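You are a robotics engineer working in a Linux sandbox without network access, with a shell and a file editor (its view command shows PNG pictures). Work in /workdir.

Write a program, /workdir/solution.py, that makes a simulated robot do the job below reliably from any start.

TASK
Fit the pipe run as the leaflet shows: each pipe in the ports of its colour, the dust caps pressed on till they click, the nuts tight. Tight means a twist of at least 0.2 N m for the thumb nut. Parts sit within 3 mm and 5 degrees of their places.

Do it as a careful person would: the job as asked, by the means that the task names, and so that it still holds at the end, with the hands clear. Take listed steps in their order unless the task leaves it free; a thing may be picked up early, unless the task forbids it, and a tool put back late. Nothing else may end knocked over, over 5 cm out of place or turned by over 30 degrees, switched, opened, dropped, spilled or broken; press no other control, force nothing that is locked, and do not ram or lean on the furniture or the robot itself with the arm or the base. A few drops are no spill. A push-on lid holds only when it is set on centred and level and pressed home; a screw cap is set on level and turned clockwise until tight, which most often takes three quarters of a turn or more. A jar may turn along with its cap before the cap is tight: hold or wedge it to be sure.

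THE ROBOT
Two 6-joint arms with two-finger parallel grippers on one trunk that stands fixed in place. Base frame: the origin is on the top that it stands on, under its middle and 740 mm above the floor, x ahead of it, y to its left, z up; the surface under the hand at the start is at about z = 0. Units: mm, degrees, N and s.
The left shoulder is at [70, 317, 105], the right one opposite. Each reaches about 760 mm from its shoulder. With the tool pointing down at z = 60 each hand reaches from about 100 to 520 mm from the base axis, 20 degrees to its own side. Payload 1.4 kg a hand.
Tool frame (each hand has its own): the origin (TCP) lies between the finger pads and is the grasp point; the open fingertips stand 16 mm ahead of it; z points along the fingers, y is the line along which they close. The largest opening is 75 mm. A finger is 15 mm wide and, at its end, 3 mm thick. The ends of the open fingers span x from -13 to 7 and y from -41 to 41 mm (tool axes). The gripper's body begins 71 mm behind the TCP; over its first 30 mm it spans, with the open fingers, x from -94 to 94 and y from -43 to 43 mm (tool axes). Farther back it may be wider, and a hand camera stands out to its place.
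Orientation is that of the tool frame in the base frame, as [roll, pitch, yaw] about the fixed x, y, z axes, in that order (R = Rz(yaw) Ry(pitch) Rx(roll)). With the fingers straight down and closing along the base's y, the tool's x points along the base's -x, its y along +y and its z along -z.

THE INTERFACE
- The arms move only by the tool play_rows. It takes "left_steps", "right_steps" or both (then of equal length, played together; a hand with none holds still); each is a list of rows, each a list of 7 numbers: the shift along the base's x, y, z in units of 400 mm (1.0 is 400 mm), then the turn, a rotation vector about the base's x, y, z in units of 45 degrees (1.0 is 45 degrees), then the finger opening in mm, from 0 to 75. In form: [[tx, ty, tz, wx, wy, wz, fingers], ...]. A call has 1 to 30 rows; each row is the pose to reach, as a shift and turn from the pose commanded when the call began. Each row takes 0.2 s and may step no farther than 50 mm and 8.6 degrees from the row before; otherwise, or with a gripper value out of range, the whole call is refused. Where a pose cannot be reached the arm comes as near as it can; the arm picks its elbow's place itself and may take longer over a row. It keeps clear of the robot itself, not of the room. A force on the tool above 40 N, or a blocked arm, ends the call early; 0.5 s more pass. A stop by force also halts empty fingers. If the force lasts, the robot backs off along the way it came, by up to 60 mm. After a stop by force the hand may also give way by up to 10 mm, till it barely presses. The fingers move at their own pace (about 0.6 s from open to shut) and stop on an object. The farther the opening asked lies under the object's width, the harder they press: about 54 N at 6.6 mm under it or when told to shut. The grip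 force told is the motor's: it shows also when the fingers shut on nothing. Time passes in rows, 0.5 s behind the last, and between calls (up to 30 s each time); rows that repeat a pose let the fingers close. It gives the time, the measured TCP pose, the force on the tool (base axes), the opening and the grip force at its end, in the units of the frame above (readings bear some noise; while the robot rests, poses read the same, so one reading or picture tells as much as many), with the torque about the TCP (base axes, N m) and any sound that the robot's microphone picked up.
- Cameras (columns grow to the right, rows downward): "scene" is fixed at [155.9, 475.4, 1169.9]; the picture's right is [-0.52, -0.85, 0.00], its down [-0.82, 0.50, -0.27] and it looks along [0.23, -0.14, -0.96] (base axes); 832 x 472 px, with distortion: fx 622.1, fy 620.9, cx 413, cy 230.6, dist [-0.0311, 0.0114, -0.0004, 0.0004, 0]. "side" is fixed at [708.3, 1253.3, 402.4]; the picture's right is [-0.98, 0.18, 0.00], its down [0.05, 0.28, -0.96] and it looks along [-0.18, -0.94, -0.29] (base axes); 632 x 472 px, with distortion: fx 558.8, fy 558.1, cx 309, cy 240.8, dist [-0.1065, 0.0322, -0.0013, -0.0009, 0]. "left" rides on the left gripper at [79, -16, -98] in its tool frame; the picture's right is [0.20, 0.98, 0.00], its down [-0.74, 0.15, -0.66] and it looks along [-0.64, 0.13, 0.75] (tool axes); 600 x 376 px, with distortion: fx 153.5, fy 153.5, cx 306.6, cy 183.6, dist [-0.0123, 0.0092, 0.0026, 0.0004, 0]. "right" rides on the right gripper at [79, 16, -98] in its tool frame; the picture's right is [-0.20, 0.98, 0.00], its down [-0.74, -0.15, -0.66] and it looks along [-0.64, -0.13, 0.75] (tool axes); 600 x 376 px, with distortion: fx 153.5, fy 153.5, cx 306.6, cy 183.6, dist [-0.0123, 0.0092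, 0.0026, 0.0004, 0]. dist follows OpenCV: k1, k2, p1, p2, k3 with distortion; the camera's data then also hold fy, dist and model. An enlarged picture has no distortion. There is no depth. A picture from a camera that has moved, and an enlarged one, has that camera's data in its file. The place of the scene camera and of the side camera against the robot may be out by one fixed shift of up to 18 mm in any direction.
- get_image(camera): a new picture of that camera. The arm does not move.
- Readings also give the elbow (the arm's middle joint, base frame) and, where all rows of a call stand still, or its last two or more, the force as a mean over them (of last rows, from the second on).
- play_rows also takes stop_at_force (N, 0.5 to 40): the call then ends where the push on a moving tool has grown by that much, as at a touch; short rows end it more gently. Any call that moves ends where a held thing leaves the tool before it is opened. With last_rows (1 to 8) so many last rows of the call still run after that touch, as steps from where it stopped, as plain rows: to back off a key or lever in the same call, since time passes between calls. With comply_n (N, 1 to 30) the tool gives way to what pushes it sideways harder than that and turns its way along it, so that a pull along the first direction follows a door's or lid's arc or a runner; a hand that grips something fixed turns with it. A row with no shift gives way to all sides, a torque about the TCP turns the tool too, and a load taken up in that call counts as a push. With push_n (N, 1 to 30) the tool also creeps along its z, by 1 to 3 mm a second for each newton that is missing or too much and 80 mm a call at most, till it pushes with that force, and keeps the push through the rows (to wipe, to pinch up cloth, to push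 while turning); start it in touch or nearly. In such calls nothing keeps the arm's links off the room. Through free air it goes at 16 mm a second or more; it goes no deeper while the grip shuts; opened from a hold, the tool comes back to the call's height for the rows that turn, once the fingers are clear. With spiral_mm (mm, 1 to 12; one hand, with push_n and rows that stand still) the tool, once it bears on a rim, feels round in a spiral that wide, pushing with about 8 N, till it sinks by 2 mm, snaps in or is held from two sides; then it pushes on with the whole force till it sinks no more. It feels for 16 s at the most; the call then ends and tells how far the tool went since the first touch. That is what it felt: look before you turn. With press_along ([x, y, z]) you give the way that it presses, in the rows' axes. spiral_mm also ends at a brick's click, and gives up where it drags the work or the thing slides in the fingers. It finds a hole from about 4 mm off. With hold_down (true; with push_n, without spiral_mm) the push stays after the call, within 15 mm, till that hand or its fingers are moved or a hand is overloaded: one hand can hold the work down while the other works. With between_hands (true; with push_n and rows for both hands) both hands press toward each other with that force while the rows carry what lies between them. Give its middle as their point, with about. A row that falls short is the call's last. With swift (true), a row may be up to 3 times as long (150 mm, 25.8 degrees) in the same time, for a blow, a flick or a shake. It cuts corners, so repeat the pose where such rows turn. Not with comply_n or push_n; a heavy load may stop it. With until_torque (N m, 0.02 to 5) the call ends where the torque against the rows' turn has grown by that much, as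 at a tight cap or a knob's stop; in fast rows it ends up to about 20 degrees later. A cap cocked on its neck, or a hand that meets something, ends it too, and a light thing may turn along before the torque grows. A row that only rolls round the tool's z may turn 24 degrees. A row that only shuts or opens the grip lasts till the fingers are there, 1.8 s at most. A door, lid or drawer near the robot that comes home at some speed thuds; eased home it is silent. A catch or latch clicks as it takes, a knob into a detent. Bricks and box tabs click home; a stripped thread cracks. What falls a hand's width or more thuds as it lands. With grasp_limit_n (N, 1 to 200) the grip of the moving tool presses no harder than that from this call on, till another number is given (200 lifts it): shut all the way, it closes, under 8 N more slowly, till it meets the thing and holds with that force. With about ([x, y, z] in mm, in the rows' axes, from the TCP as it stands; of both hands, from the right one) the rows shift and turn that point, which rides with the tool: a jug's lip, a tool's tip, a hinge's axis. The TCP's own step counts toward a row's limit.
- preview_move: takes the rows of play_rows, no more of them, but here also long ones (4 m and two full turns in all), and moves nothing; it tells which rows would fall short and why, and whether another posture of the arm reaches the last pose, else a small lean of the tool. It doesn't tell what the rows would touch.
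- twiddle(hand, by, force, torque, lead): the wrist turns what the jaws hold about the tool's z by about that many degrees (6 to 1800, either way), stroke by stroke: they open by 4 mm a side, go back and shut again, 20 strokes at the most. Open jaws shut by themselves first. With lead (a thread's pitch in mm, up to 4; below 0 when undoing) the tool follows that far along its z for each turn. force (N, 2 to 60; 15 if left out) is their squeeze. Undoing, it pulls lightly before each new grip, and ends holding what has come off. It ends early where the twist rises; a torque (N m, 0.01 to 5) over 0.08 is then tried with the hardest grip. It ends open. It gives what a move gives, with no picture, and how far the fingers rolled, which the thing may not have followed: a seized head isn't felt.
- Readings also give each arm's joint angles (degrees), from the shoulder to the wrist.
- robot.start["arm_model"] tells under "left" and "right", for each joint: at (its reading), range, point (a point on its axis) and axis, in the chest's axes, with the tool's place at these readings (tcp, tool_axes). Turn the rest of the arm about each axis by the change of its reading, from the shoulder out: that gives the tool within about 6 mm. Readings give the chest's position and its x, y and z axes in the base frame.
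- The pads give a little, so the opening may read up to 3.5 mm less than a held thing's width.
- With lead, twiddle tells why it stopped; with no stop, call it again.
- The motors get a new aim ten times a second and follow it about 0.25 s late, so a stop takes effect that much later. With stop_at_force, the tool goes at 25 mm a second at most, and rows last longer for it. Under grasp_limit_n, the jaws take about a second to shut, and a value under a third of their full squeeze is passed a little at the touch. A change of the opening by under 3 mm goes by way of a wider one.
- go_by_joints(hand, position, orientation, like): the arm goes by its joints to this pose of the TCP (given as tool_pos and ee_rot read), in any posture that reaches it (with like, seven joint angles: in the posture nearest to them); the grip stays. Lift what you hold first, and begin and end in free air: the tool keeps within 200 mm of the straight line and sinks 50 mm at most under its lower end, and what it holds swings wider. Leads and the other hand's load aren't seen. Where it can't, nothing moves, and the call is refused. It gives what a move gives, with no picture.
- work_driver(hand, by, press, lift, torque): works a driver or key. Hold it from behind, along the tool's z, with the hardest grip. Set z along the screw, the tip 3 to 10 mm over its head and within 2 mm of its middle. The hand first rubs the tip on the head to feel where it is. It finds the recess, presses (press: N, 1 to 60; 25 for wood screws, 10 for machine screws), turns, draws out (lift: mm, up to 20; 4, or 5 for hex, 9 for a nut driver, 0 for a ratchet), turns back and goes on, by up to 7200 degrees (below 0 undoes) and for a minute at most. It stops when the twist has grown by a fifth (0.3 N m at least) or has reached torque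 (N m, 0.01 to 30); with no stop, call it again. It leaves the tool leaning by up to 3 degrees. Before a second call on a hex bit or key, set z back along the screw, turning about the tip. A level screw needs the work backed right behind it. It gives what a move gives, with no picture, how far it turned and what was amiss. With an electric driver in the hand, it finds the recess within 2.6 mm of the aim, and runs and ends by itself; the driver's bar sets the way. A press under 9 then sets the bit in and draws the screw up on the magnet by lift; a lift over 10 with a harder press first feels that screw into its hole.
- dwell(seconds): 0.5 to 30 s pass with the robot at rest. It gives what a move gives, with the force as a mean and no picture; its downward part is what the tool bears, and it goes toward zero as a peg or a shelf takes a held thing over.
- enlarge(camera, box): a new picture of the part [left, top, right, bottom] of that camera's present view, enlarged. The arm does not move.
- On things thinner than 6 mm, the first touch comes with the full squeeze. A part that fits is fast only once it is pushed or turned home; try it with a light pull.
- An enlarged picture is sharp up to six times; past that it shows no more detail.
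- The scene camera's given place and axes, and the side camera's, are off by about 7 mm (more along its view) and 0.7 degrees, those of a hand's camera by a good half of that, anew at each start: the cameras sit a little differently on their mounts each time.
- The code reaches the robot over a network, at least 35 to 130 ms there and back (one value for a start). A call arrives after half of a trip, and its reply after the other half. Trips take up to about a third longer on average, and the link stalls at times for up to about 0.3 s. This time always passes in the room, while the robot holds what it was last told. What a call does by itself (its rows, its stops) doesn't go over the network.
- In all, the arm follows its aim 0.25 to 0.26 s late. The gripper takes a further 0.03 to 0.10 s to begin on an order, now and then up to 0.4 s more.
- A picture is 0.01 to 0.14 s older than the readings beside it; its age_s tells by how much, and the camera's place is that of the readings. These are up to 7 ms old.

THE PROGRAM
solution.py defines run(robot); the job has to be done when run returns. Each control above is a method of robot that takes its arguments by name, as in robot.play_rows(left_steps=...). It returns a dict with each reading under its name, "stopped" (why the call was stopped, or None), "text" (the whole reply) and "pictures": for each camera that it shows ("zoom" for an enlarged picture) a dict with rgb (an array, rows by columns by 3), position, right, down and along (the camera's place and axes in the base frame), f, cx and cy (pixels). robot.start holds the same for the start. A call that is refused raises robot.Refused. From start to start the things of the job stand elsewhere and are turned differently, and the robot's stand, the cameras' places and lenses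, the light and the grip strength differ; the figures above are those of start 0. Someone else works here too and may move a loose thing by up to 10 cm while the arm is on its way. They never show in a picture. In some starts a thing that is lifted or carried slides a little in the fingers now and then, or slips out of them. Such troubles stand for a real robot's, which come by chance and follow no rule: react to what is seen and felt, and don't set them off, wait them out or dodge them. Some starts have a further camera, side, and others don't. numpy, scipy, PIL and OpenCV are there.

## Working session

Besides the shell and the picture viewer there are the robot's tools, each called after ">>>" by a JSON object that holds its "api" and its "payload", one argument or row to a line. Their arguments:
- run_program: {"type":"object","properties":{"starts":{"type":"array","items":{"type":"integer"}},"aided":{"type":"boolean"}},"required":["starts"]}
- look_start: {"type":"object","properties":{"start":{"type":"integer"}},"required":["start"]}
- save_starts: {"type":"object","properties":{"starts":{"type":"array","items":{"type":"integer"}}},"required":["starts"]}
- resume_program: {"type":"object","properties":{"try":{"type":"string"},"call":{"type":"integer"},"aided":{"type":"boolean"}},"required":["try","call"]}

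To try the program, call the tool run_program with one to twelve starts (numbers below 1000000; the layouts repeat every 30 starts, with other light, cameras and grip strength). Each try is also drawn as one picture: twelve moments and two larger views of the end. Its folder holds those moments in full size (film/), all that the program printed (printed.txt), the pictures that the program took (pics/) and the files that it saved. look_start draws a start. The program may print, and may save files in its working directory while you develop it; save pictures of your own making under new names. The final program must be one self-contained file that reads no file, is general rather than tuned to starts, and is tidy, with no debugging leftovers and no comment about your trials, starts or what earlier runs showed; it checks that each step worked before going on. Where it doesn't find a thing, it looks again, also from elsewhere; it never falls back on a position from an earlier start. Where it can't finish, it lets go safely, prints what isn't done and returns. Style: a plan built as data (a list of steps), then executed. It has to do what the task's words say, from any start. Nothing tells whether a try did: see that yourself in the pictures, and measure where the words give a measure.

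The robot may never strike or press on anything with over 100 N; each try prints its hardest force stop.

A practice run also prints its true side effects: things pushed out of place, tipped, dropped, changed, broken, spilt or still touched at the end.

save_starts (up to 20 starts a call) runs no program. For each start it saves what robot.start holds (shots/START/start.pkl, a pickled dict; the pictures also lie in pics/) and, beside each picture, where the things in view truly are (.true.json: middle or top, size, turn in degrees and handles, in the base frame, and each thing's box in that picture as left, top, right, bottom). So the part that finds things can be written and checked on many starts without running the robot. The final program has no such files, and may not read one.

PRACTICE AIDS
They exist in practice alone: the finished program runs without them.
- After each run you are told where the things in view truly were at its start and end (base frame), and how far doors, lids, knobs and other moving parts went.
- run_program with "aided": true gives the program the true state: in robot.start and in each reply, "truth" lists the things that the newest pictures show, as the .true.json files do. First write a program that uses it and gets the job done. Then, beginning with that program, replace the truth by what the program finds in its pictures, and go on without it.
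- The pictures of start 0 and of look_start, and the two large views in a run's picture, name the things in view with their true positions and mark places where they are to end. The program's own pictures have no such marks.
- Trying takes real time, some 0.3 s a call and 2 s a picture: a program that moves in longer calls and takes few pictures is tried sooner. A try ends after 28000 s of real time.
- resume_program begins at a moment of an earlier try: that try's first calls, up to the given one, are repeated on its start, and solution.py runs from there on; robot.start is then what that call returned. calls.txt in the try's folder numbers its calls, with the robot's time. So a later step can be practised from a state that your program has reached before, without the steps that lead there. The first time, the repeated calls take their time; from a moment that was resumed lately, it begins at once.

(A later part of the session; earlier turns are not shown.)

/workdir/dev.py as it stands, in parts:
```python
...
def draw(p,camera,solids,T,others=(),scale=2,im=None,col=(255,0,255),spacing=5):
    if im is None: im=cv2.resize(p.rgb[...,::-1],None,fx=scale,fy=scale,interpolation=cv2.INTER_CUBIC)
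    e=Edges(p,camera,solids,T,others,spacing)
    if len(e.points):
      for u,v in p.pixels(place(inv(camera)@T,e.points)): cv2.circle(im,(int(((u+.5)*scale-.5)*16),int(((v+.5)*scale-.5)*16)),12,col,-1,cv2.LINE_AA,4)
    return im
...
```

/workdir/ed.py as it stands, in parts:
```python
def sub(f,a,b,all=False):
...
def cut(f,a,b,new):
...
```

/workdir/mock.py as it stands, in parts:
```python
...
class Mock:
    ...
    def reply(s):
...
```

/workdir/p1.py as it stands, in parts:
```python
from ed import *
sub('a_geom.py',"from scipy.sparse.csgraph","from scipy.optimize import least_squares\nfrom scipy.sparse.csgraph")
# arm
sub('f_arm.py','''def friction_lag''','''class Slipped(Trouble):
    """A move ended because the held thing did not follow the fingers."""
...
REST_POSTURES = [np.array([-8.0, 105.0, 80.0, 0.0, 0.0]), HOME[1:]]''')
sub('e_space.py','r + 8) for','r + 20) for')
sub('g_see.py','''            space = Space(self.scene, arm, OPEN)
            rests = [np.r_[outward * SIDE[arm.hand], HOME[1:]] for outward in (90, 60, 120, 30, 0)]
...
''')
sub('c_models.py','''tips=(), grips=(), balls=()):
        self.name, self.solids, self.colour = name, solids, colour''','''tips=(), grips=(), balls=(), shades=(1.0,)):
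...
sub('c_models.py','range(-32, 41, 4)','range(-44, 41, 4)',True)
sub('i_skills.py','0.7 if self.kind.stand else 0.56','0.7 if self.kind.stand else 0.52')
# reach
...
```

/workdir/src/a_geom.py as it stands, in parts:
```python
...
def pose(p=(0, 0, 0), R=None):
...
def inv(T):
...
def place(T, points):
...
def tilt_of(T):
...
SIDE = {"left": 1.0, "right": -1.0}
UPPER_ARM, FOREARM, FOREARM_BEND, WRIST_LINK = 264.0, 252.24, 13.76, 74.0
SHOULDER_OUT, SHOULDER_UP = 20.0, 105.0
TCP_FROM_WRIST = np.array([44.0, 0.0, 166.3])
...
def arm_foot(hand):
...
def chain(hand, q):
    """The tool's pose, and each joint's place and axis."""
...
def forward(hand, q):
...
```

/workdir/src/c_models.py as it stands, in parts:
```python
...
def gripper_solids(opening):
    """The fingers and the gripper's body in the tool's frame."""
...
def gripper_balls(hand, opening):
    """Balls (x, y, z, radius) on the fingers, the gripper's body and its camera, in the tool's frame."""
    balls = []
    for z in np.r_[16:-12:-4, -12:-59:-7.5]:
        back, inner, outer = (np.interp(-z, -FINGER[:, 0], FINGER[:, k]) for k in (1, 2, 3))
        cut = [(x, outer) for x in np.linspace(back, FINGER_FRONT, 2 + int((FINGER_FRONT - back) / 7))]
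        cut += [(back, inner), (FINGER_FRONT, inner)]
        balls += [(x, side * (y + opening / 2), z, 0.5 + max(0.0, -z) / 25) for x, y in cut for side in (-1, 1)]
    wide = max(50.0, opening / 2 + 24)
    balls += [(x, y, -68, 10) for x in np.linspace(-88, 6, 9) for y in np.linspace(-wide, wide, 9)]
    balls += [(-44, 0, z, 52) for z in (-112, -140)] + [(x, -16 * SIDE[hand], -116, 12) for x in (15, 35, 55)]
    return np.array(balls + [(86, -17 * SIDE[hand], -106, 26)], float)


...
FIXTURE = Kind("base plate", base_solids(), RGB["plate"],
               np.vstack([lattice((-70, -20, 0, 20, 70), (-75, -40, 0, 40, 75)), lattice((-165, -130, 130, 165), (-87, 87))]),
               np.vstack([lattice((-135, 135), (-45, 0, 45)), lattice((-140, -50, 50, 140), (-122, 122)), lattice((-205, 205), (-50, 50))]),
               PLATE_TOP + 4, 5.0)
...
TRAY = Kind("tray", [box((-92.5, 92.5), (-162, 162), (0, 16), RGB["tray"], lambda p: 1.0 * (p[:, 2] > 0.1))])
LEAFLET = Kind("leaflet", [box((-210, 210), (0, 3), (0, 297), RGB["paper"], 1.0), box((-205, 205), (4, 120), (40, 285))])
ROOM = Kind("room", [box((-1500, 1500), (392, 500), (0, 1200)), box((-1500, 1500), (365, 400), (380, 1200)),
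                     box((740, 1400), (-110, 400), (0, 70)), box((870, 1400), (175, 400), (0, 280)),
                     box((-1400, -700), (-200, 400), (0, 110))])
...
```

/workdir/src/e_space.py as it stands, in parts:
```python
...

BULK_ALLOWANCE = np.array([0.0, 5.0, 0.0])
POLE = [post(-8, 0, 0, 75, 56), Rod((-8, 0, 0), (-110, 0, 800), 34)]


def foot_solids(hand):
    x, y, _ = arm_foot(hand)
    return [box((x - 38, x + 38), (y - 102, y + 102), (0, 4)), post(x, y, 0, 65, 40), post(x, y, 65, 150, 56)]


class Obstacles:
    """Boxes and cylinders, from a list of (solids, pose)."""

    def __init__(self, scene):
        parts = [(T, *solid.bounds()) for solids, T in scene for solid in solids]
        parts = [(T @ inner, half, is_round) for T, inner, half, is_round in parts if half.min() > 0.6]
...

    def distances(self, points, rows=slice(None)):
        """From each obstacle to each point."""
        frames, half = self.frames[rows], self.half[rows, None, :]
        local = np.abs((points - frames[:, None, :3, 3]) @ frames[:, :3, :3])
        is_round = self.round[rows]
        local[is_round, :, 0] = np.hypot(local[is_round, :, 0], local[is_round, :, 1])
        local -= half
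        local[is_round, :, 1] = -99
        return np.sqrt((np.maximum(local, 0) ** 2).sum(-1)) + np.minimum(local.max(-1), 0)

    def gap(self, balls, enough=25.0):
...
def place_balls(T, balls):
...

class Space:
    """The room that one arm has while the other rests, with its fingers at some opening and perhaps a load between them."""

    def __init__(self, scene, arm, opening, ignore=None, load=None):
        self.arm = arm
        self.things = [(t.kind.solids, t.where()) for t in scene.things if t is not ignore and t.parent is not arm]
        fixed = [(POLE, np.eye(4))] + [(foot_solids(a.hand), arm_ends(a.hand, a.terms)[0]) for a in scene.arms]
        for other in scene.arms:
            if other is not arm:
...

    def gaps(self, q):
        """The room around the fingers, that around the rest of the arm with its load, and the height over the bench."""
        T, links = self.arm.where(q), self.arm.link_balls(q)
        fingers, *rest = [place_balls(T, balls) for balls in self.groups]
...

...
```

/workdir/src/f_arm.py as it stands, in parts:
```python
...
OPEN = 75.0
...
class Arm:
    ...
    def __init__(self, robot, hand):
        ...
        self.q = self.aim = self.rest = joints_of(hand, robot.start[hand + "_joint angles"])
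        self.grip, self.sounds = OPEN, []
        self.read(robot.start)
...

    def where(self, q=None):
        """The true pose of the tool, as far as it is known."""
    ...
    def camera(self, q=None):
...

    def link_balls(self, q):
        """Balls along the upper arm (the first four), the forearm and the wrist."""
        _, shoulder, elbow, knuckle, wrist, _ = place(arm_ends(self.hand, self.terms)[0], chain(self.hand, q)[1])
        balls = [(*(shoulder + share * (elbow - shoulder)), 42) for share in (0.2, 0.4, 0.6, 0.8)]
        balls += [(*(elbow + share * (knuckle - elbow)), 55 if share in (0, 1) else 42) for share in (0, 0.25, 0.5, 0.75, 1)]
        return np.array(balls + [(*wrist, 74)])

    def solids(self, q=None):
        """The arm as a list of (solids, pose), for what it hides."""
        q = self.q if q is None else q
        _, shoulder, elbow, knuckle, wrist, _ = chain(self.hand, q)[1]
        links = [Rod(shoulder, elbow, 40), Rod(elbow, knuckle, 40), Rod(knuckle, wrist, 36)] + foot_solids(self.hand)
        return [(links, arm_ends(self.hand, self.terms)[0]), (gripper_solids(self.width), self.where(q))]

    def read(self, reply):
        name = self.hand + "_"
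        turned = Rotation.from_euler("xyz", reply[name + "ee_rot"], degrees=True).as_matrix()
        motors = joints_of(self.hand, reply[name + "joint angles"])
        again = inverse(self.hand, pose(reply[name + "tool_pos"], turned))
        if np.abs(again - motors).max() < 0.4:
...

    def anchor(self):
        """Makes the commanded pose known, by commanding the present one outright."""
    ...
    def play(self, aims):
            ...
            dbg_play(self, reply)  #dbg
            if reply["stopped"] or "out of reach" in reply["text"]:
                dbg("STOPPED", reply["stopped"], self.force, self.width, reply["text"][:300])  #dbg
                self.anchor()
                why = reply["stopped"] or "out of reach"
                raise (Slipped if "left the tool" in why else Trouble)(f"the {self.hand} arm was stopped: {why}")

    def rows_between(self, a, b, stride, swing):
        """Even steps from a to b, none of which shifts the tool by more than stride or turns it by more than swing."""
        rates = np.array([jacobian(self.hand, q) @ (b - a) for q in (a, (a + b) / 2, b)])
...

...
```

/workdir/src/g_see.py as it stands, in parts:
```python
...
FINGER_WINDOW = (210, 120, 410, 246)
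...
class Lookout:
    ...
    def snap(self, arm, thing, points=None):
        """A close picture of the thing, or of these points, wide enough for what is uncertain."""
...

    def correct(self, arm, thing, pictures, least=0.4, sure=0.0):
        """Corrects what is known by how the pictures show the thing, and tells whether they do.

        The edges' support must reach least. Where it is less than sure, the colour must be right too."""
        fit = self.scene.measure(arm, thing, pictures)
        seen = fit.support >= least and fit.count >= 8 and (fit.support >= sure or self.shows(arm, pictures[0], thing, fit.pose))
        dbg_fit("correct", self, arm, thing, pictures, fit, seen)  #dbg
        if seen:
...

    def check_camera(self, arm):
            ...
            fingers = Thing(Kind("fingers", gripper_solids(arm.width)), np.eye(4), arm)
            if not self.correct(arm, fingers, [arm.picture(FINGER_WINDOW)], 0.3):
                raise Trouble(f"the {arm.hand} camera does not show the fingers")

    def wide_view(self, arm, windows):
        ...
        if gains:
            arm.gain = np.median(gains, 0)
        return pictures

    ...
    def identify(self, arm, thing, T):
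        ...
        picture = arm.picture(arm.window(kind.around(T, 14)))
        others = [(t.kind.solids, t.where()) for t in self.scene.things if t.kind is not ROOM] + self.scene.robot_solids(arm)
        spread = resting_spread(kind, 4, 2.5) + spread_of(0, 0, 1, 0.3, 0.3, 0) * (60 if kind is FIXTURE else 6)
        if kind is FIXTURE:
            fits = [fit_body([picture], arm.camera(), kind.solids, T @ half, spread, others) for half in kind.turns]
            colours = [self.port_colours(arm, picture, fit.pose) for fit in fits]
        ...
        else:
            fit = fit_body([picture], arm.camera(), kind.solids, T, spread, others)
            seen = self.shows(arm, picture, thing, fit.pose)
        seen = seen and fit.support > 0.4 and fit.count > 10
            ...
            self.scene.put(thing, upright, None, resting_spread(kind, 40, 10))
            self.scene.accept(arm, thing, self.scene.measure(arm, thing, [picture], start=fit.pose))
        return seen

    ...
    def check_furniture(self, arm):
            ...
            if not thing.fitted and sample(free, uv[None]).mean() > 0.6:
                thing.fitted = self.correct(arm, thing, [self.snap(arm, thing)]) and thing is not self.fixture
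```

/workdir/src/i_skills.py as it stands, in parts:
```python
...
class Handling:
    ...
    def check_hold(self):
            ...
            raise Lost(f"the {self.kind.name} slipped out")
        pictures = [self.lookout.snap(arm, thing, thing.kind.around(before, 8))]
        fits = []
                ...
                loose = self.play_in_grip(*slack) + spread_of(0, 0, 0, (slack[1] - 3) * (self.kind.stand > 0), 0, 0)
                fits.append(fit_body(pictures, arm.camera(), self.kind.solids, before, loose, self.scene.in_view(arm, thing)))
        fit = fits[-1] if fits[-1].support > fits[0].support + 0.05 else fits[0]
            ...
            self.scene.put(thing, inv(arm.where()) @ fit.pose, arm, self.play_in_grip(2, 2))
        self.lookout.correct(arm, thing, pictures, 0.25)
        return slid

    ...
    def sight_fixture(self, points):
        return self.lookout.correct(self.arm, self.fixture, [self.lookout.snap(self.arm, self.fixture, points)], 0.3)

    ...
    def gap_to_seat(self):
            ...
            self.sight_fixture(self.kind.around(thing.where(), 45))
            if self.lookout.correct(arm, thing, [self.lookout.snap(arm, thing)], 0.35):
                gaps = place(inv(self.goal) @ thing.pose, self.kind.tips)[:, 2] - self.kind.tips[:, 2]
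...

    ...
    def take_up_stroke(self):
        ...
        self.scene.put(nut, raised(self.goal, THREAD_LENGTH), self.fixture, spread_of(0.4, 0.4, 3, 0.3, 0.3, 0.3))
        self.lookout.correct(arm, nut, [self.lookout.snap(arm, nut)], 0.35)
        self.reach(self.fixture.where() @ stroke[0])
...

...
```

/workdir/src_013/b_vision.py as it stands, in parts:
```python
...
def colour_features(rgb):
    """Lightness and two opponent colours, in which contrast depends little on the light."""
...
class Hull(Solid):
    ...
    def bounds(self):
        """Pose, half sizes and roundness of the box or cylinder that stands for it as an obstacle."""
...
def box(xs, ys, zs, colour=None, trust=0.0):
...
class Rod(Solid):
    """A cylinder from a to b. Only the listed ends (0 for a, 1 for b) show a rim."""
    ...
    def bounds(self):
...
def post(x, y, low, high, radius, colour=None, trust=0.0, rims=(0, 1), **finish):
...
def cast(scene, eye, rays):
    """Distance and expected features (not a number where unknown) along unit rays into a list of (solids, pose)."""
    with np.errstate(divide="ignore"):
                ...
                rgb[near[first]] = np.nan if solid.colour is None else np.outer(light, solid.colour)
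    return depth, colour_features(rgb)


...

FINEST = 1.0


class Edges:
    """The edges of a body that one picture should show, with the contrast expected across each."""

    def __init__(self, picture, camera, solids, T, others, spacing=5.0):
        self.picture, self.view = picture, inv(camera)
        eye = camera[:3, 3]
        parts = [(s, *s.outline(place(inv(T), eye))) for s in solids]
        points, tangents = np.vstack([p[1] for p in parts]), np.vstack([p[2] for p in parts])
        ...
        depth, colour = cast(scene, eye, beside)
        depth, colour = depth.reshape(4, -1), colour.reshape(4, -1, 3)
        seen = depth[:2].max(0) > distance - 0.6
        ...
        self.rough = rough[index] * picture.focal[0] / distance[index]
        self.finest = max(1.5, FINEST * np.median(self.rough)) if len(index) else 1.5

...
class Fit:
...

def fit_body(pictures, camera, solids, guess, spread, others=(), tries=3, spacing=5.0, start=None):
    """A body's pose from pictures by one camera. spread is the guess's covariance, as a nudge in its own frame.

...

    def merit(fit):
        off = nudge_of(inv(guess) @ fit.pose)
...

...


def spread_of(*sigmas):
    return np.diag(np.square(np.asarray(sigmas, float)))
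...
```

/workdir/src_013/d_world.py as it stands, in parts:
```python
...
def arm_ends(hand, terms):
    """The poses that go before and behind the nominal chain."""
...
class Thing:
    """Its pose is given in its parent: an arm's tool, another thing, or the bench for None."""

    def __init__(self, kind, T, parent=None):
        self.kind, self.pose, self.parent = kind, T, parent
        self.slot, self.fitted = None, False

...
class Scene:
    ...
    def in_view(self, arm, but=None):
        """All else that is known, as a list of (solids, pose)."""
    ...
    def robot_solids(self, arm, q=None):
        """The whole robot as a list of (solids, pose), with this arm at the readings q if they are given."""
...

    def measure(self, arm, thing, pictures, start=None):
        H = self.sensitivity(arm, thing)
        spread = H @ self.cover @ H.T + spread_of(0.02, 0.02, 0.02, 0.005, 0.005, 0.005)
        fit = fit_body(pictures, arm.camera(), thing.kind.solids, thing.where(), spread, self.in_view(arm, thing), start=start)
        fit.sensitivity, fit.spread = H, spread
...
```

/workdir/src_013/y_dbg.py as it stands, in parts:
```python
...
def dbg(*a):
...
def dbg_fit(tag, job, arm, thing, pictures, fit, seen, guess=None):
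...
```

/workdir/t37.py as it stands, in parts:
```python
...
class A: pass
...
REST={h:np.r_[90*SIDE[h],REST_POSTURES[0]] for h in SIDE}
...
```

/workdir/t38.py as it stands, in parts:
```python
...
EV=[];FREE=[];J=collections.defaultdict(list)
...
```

```bash
cd /workdir; cat > t40.py <<'E'
from t38 import *
from scipy.optimize import least_squares
G0=gripper_balls('left',40);G0=np.vstack([G0[:-6][::2],[(-44,0,z,36) for z in (-105,-135)],G0[-4:]])
def balls(q):
    T,P,ax=chain('left',q);_,sh,el,kn,wr,_=P
    H=np.vstack([place_balls(T,G0),[(*wr,40)],[(*(wr+58*ax[4]),42)]])
    U=np.array([(*(sh+s*(el-sh)),36) for s in(.2,.4,.6,.8)]);F=np.array([(*(el+s*(kn-el)),50 if s in(0,1) else 38) for s in (0,.25,.5,.75,1)])
    return H,U,F
O=np.vstack(balls(REST['right']*(-1,1,1,1,1,1)))*(1,-1,1,1);O=np.vstack([O[:-11:6],O[-11:]])
Q=[q for _,q in EV]+FREE;B=[balls(q) for q in Q];n=len(EV)
def G(p,detail=False):
    hx,hy,hz,r,top,mo,mp,mw,dx=p;out=[]
    S=lambda x,y:[box((x-hx+dx,x+hx+dx),(y-hy,y+hy),(-50,hz)),post(x,y,0,top,r)]
    a,b,c=(Obstacles([(s,np.eye(4))]) for s in (S(60,300),S(60,-300),POLE))
    for H,U,F in B:
        X=np.vstack([H,F,U[2:]]);d=lambda A,C:(np.linalg.norm(A[:,None,:3]-C[None,:,:3],axis=-1)-A[:,None,3]-C[:,3]).min()
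        f=(a.distances(H[:,:3])-H[:,3]).min(1);of=(b.distances(X[:,:3])-X[:,3]).min(1);pl=(c.distances(X[:,:3])-X[:,3]).min(1)
        out.append([min(f[0],of[0]),min(f[1],of[1]),pl[0]-mp,pl[1]-mp,d(O[-12:],X)-mo,d(U,H)-mw])
    return np.array(out)
def res(p):
    g=G(p).min(1);return np.r_[g[:n],np.minimum(g[n:],0)]
r=least_squares(res,[40,104,50,60,150,5,0,0,0.],loss='soft_l1',f_scale=4,max_nfev=12,diff_step=None,x_scale=5);print(r.x)
g=G(r.x)
for k,name in enumerate(['box','post','pole0','pole1','other','own']):
    m=g[:n].argmin(1)==k;f=g[n:].argmin(1)==k
    print(name,m.sum(),np.percentile(g[:n][m].min(1),[0,10,50,90,100]).round() if m.any() else '','free',f.sum(),np.percentile(g[n:][f].min(1),[0,10,50]).round() if f.any() else '')
for i in np.argsort(-g[:n].min(1))[:8]:
    H=B[i][0];print(g[i].round(),Q[i].round(),forward('left',Q[i])[:3,3].round())
E
timeout 550 python3 t40.py
```

```text
[ 37.6  105.22  62.82  52.28 144.14  -0.23 -10.05  -4.51   5.21]
box 61 [-16.  -5.  -0.  12.  34.] free 5 [-16. -12.  -2.]
post 175 [-20.  -6.   2.  17.  57.] free 89 [-19. -10.  -3.]
pole0 12 [-3. -1.  7. 12. 15.] free 9 [-8. -6.  1.]
pole1 15 [-10.  -4.  10.  22.  37.] free 28 [-15. -11.  -3.]
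other 28 [-11.  -6.   1.   9.  15.] free 5 [-7. -6. -3.]
own 11 [-8. -5.  5. 24. 26.] free 25 [-8. -3.  4.]
[ 58.  57. 198. 226. 379.  61.] [-40.   2. 131.  74.  25. -46.] [219. 294.  69.]
[ 45.  37.  93. 103. 302.  57.] [-72. -19. 134.  68.  -0.  43.] [ 72. 163.  67.]
[ 75. 123.  45.  37. 142. 208.] [-76.  26.  97.  60. -32.  74.] [ 28. -71.  64.]
[ 48.  36. 259. 184. 420.  54.] [ 81. -19. 134.  78.  17. 103.] [ 76. 436.  63.]
[ 49.  34. 252. 175. 406.  57.] [ 91. -22. 138.  72.  15.  94.] [ 56. 437.  54.]
[ 34.  37. 231. 228. 450.  36.] [ -4.   0. 129.  85.  -4.  30.] [143. 263.  85.]
[ 44.  32. 240. 159. 427.  36.] [ 34. -32. 130.  85.  12.  36.] [122. 352. 113.]
[ 49.  32. 111. 127. 357.  51.] [-52. -17. 136.  70. -17.  33.] [ 75. 164.  74.]
```

```bash
cd /workdir; cp -r src src_014
cat > p2.py <<'E'
from ed import *
# ---- vision: views
sub('b_vision.py','''"""Distance and expected features (not a number where unknown)''','''"""Distance and expected colour (not a number where unknown)''')
sub('b_vision.py','    return depth, colour_features(rgb)\n','    return depth, rgb\n')
sub('b_vision.py','''FINEST = 1.0


class Edges:''','''class View:
    """A picture with its camera's pose and all else that is known to be before it, as a list of (solids, pose)."""

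    def __init__(self, picture, camera, others):
        self.picture, self.camera, self.others = picture, camera, others


class Edges:''')
sub('b_vision.py','FINEST * np.median','np.median')
sub('b_vision.py','''    def __init__(self, picture, camera, solids, T, others, spacing=5.0):
        self.picture, self.view = picture, inv(camera)
        eye = camera[:3, 3]
''','''    def __init__(self, view, solids, T, spacing=5.0):
        picture, eye, others = view.picture, view.camera[:3, 3], view.others
        self.picture, self.view = picture, inv(view.camera)
''')
sub('b_vision.py','colour.reshape(4, -1, 3)','colour_features(colour).reshape(4, -1, 3)')
cut('b_vision.py','def fit_body(','    def merit(fit)','''def fit_body(views, solids, guess, spread, tries=3, spacing=5.0, start=None):
    """A body's pose from some views. spread is the guess's covariance, as a nudge in its own frame.

    With start, a pose that already lies about right in the pictures, there is no search."""
    def visible(T):
        edges = [Edges(view, solids, T, spacing) for view in views]
        return [e for e in edges if len(e.points) > 3]

''')
sub('b_vision.py','''def spread_of(''','''def fit_details(views, details, body, T):
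    """How well the views show some details of a body that has this pose, where the rest of it does not hide them."""
    views = [View(view.picture, view.camera, view.others + [([s for s in body if s not in details], T)]) for view in views]
    return fit_body(views, details, T, spread_of(0.3, 0.3, 0.3, 0.3, 0.3, 0.3), start=T)


def spread_of(''')
sub('d_world.py','''    def measure(self, arm, thing, pictures, start=None):''','''    def view(self, arm, picture, but=None):
        return View(picture, arm.camera(), self.in_view(arm, but))

    def measure(self, arm, thing, picture, start=None):''')
sub('d_world.py','fit_body(pictures, arm.camera(), thing.kind.solids, thing.where(), spread, self.in_view(arm, thing), start=start)','fit_body([self.view(arm, picture, thing)], thing.kind.solids, thing.where(), spread, start=start)')
sub('d_world.py','''    """Its pose is given in its parent: an arm's tool, another thing, or the bench for None."""''','''    """Its pose is given in its parent: an arm's tool, another thing, or the bench for None.

    slack is None for a thing that stands upright as things are laid out, and else the spread of a slight shift of it."""''')
sub('d_world.py','self.slot, self.fitted = None, False','self.slot, self.slack, self.fitted, self.examined = None, None, False, False')
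sub('g_see.py','''    def correct(self, arm, thing, pictures, least''','''    def correct(self, arm, thing, picture, least''')
sub('g_see.py','by how the pictures show the thing, and tells whether they do.','by how the picture shows the thing, and tells whether it does.')
sub('g_see.py','self.scene.measure(arm, thing, pictures)','self.scene.measure(arm, thing, picture)')
sub('g_see.py','pictures[0], thing, fit.pose','picture, thing, fit.pose')
sub('g_see.py','dbg_fit("correct", self, arm, thing, pictures,','dbg_fit("correct", self, arm, thing, [picture],')
sub('g_see.py','[arm.picture(FINGER_WINDOW)]','arm.picture(FINGER_WINDOW)')
sub('g_see.py','[self.snap(arm, thing)]','self.snap(arm, thing)')
sub('g_see.py','''        others = [(t.kind.solids, t.where()) for t in self.scene.things if t.kind is not ROOM] + self.scene.robot_solids(arm)
''','''        views = [self.scene.view(arm, picture)]
''')
sub('g_see.py','fit_body([picture], arm.camera(), kind.solids, T @ half, spread, others)','fit_body(views, kind.solids, T @ half, spread)')
sub('g_see.py','fit_body([picture], arm.camera(), kind.solids, T, spread, others)','fit_body(views, kind.solids, T, spread)')
sub('g_see.py','self.scene.measure(arm, thing, [picture], start','self.scene.measure(arm, thing, picture, start')
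sub('i_skills.py','[self.lookout.snap(self.arm, self.fixture, points)]','self.lookout.snap(self.arm, self.fixture, points)')
sub('i_skills.py','[self.lookout.snap(arm, thing)]','self.lookout.snap(arm, thing)')
sub('i_skills.py','[self.lookout.snap(arm, nut)]','self.lookout.snap(arm, nut)')
sub('i_skills.py','pictures = [self.lookout.snap(arm, thing, thing.kind.around(before, 8))]','picture = self.lookout.snap(arm, thing, thing.kind.around(before, 8))')
sub('i_skills.py','fit_body(pictures, arm.camera(), self.kind.solids, before, loose, self.scene.in_view(arm, thing))','fit_body([self.scene.view(arm, picture, thing)], self.kind.solids, before, loose)')
sub('i_skills.py','self.lookout.correct(arm, thing, pictures, 0.25)','self.lookout.correct(arm, thing, picture, 0.25)')
sub('/workdir/dev.py','Edges(p,camera,solids,T,others,spacing)','Edges(View(p,camera,list(others)),solids,T,spacing)')

# ---- the robot's bulk
cut('c_models.py','    wide = max(50.0','    return np.array(balls + [(86','''    wide = max(36.0, opening / 2 + 19)
    balls += [(x, y, -68, 10) for x in np.linspace(-87, 5, 9) for y in np.linspace(-wide, wide, 7)]
    balls += [(x, y, -84, 10) for x in (-87, -56, -26, 5) for y in (-36, 36)]
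    balls += [(-44, 0, z, 38) for z in (-108, -138)] + [(x, -16 * SIDE[hand], -116, 12) for x in (15, 35, 55)]
''')
cut('f_arm.py','    def link_balls(self, q):','    def read(','''    def link_balls(self, q):
        """Balls along the upper arm (the first four), the forearm and the wrist with its motor."""
        _, places, axes = chain(self.hand, q)
        _, shoulder, elbow, knuckle, wrist, motor = place(arm_ends(self.hand, self.terms)[0], places + np.outer(range(6), 0) if False else
                                                          np.vstack([places[:5], places[4] + MOTOR_OUT * axes[4]]))
        balls = [(*(shoulder + share * (elbow - shoulder)), 42) for share in (0.2, 0.4, 0.6, 0.8)]
        balls += [(*(elbow + share * (knuckle - elbow)), 52 if share in (0, 1) else 42) for share in (0, 0.25, 0.5, 0.75, 1)]
        return np.array(balls + [(*wrist, 42), (*motor, 48)])

    def solids(self, q=None):
        """The arm as a list of (solids, pose), for what it hides."""
        q = self.q if q is None else q
        _, (foot, shoulder, elbow, knuckle, wrist, _), axes = chain(self.hand, q)
        links = [Rod(shoulder, elbow, 40), Rod(elbow, knuckle, 40), Rod(knuckle, wrist, 36), Rod(wrist, wrist + 1.6 * MOTOR_OUT * axes[4], 36)]
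        x, y, _ = foot
        stand = [box((x - 38, x + 38), (y - 102, y + 102), (0, 4)), post(x, y, 0, 65, 40), post(x, y, 65, 150, 56)]
        return [(links + stand, arm_ends(self.hand, self.terms)[0]), (gripper_solids(self.width), self.where(q))]

''')
sub('f_arm.py','''        _, shoulder, elbow, knuckle, wrist, motor = place(arm_ends(self.hand, self.terms)[0], places + np.outer(range(6), 0) if False else
                                                          np.vstack([places[:5], places[4] + MOTOR_OUT * axes[4]]))
''','''        places[5] += MOTOR_OUT * axes[4]
        _, shoulder, elbow, knuckle, wrist, motor = place(arm_ends(self.hand, self.terms)[0], places)
''')
sub('a_geom.py','SHOULDER_OUT, SHOULDER_UP = 20.0, 105.0','SHOULDER_OUT, SHOULDER_UP, MOTOR_OUT = 20.0, 105.0, 58.0')
sub('f_arm.py','self.grip, self.sounds = OPEN, []','self.grip, self.sounds, self.bad_postures = OPEN, [], []')
cut('f_arm.py','''            if reply["stopped"] or''','''    def rows_between''','''            if reply["stopped"] or "out of reach" in reply["text"]:
                dbg("STOPPED", reply["stopped"], self.force, self.width, [l[-110:] for l in reply["text"].splitlines() if "out of reach" in l])  #dbg
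                self.anchor()
                why = reply["stopped"] or "would meet" in reply["text"] and "it came too near the robot itself"
                if why:
                    raise (Slipped if "left the tool" in why else Trouble)(f"the {self.hand} arm was stopped: {why}")

''')
cut('e_space.py','BULK_ALLOWANCE =','    def distances(','''POLE = [post(-8, 0, 0, 75, 56), Rod((-8, 0, 0), (-110, 0, 800), 34)]
ARM_FOOT = [box((-33, 43), (-105, 105), (0, 63)), post(0, 0, 0, 145, 53)]


class Obstacles:
    """Boxes and cylinders, from a list of (solids, pose, the berth that they are to be given)."""

    def __init__(self, scene):
        parts = [(T, berth, *solid.bounds()) for solids, T, berth in scene for solid in solids]
        parts = [(T @ inner, half, is_round, berth) for T, berth, inner, half, is_round in parts if half.min() > 0.6]
        self.frames, self.half, self.round, self.berth = (np.array(column) for column in zip(*parts))

''')
sub('e_space.py','+ np.minimum(local.max(-1), 0)\n','+ np.minimum(local.max(-1), 0) - self.berth[rows, None]\n')
cut('e_space.py','class Space:','    def gaps(','''def berth_of(scene, thing):
    """A loose thing is less well known than a fitted one, and a pipe that stands outside the tray topples at a touch."""
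    if thing.parent is not None or thing.kind is FIXTURE:
        return 4.0 * (thing.kind is LEAFLET)
    T, trays = thing.where(), [t.where() for t in scene.things if t.kind is TRAY]
    stowed = any((np.abs(place(inv(tray) @ T, thing.kind.tips)[:, :2]) < TRAY.high[:2]).all() for tray in trays)
    return 9.0 if thing.kind.stand and tilt_of(T) < 30 and not stowed else 2.0


class Space:
    """The room that one arm has while the other rests, with its fingers at some opening and perhaps a load between them."""

    def __init__(self, scene, arm, opening, ignore=(), load=None):
        self.arm = arm
        around = [(t.kind.solids, t.where(), berth_of(scene, t)) for t in scene.things if t not in ignore and t.parent is not arm]
        around += [(POLE, np.eye(4), 6.0)]
        for each in scene.arms:
            around.append((ARM_FOOT, arm_ends(each.hand, each.terms)[0] @ pose(arm_foot(each.hand)), 11.0))
            if each is not arm:
                tool = each.where(each.rest)
                balls = np.vstack([each.link_balls(each.rest), place_balls(tool, gripper_balls(each.hand, 0)[-6:])])
                around += [([post(x, y, z - r, z + r, r) for x, y, z, r in balls], np.eye(4), 20.0),
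                           ([box((-94, 12), (-50, 50), (-90, 16))], tool, 20.0)]
        self.obstacles = Obstacles(around)
        self.balls = balls = gripper_balls(arm.hand, opening)
        self.groups = [balls[balls[:, 2] > -20], balls[balls[:, 2] <= -20]] + ([] if load is None else [load])

''')
E
python3 p2.py; grep -n "foot_solids\|BULK_ALLOWANCE\|\.grips\|grip_costs\|\.width" src/[c-i]*.py | cut -c1-140 | grep -v "arm.width" | head -50
```

```text
src/c_models.py:149:        self.stand, self.width, self.tips, self.balls = stand, width, np.array(tips, float), np.array(balls, float)
src/c_models.py:154:        self.grips, self.grip_costs = np.array([g for g, _ in grips]), np.array([cost for _, cost in grips])
src/c_models.py:155:        self.square = np.array([stand > 0 or abs(g[2, 1]) < 0.01 for g in self.grips])
src/f_arm.py:83:        return [(links + stand, arm_ends(self.hand, self.terms)[0]), (gripper_solids(self.width), self.where(q))]
src/f_arm.py:93:        self.width, self.squeeze = max(0.0, reply[name + "grip_width"]), reply[name + "grasp_force"]
src/f_arm.py:125:                dbg("STOPPED", reply["stopped"], self.force, self.width, [l[-110:] for l in reply["text"].splitlines() if "
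src/h_plan.py:38:            if (gaps + BULK_ALLOWANCE).min() < 0.5:
src/h_plan.py:51:            total = kind.grip_costs + start.cost.min(0) + end.cost.min(0)
src/h_plan.py:56:                self.cost, self.grip = total[best], kind.grips[best]
src/h_plan.py:76:    space, best, least = Space(scene, thing.parent, thing.kind.width + 2 * SIDE_ROOM, thing), None, np.inf
src/h_plan.py:93:        self.open = [Space(scene, arm, thing.kind.width + 2 * SIDE_ROOM, thing) for arm in scene.arms]
src/h_plan.py:94:        narrow = [Space(scene, arm, thing.kind.width + 2 * LET_GO, thing) for arm in scene.arms]
src/h_plan.py:96:        self.ends = [Holds(space, self.kind, self.kind.grips, fixture.where() @ seat.pose, seat.rise + HOVER, LIFT,
src/h_plan.py:101:        return [Holds(space, self.kind, self.kind.grips, T) for space in self.open]
src/h_plan.py:134:    for grip_pose, cost in sorted(zip(kind.grips, kind.grip_costs), key=lambda each: each[1]):
src/i_skills.py:54:        arm.set_grip(self.kind.width + 2 * SIDE_ROOM)
src/i_skills.py:127:        space = Space(self.scene, self.arm, self.kind.width + 4, self.thing)
src/i_skills.py:131:        if loosely or joint_room(ends).min() < -2 or (space.gaps(ends[0]) + BULK_ALLOWANCE).min() < -1.5:
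src/i_skills.py:239:        self.arm.set_grip(self.kind.width + 2 * LET_GO)
src/i_skills.py:322:        nut, opening = self.thing, self.kind.width + 2 * SIDE_ROOM
src/i_skills.py:350:            arm.set_grip(self.kind.width - 3.5)
src/i_skills.py:357:            arm.set_grip(self.kind.width + 2 * SIDE_ROOM)
src/i_skills.py:390:        arm.set_grip(kind.width + 2 * SIDE_ROOM)
```

```bash
cd /workdir && ls && wc -l src/*.py
```

```text
build.py
cal.pkl
cal2_0.pkl
cal2_11.pkl
cal2_13.pkl
cal2_18.pkl
cal2_2.pkl
cams.pkl
dev.py
e2.py
e3.py
e4.py
e5.py
e6.py
e7.py
e8.py
ed.py
finger.pkl
geo0.py
mock.py
mont.py
mv.py
p1.py
p2.py
pics
runs
shots
solution.py
src
src_013
src_014
start0
t1.py
t10.py
t11.py
t12.py
t13.py
t14.py
t15.py
t16.py
t17.py
t18.py
t19.py
t2.py
t20.py
t21.py
t22.py
t23.py
t24.py
t25.py
t26.py
t27.py
t28.py
t29.py
t3.py
t30.py
t31.py
t32.py
t33.py
t34.py
t35.py
t36.py
t37.py
t38.py
t39.py
t4.py
t40.py
t5.py
t6.py
t7.py
t8.py
t9.py
truth.py
v
view.py
   163 src/a_geom.py
   409 src/b_vision.py
   224 src/c_models.py
   123 src/d_world.py
   130 src/e_space.py
   218 src/f_arm.py
   237 src/g_see.py
   174 src/h_plan.py
   459 src/i_skills.py
    84 src/y_dbg.py
    36 src/z_run.py
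  2257 total
```

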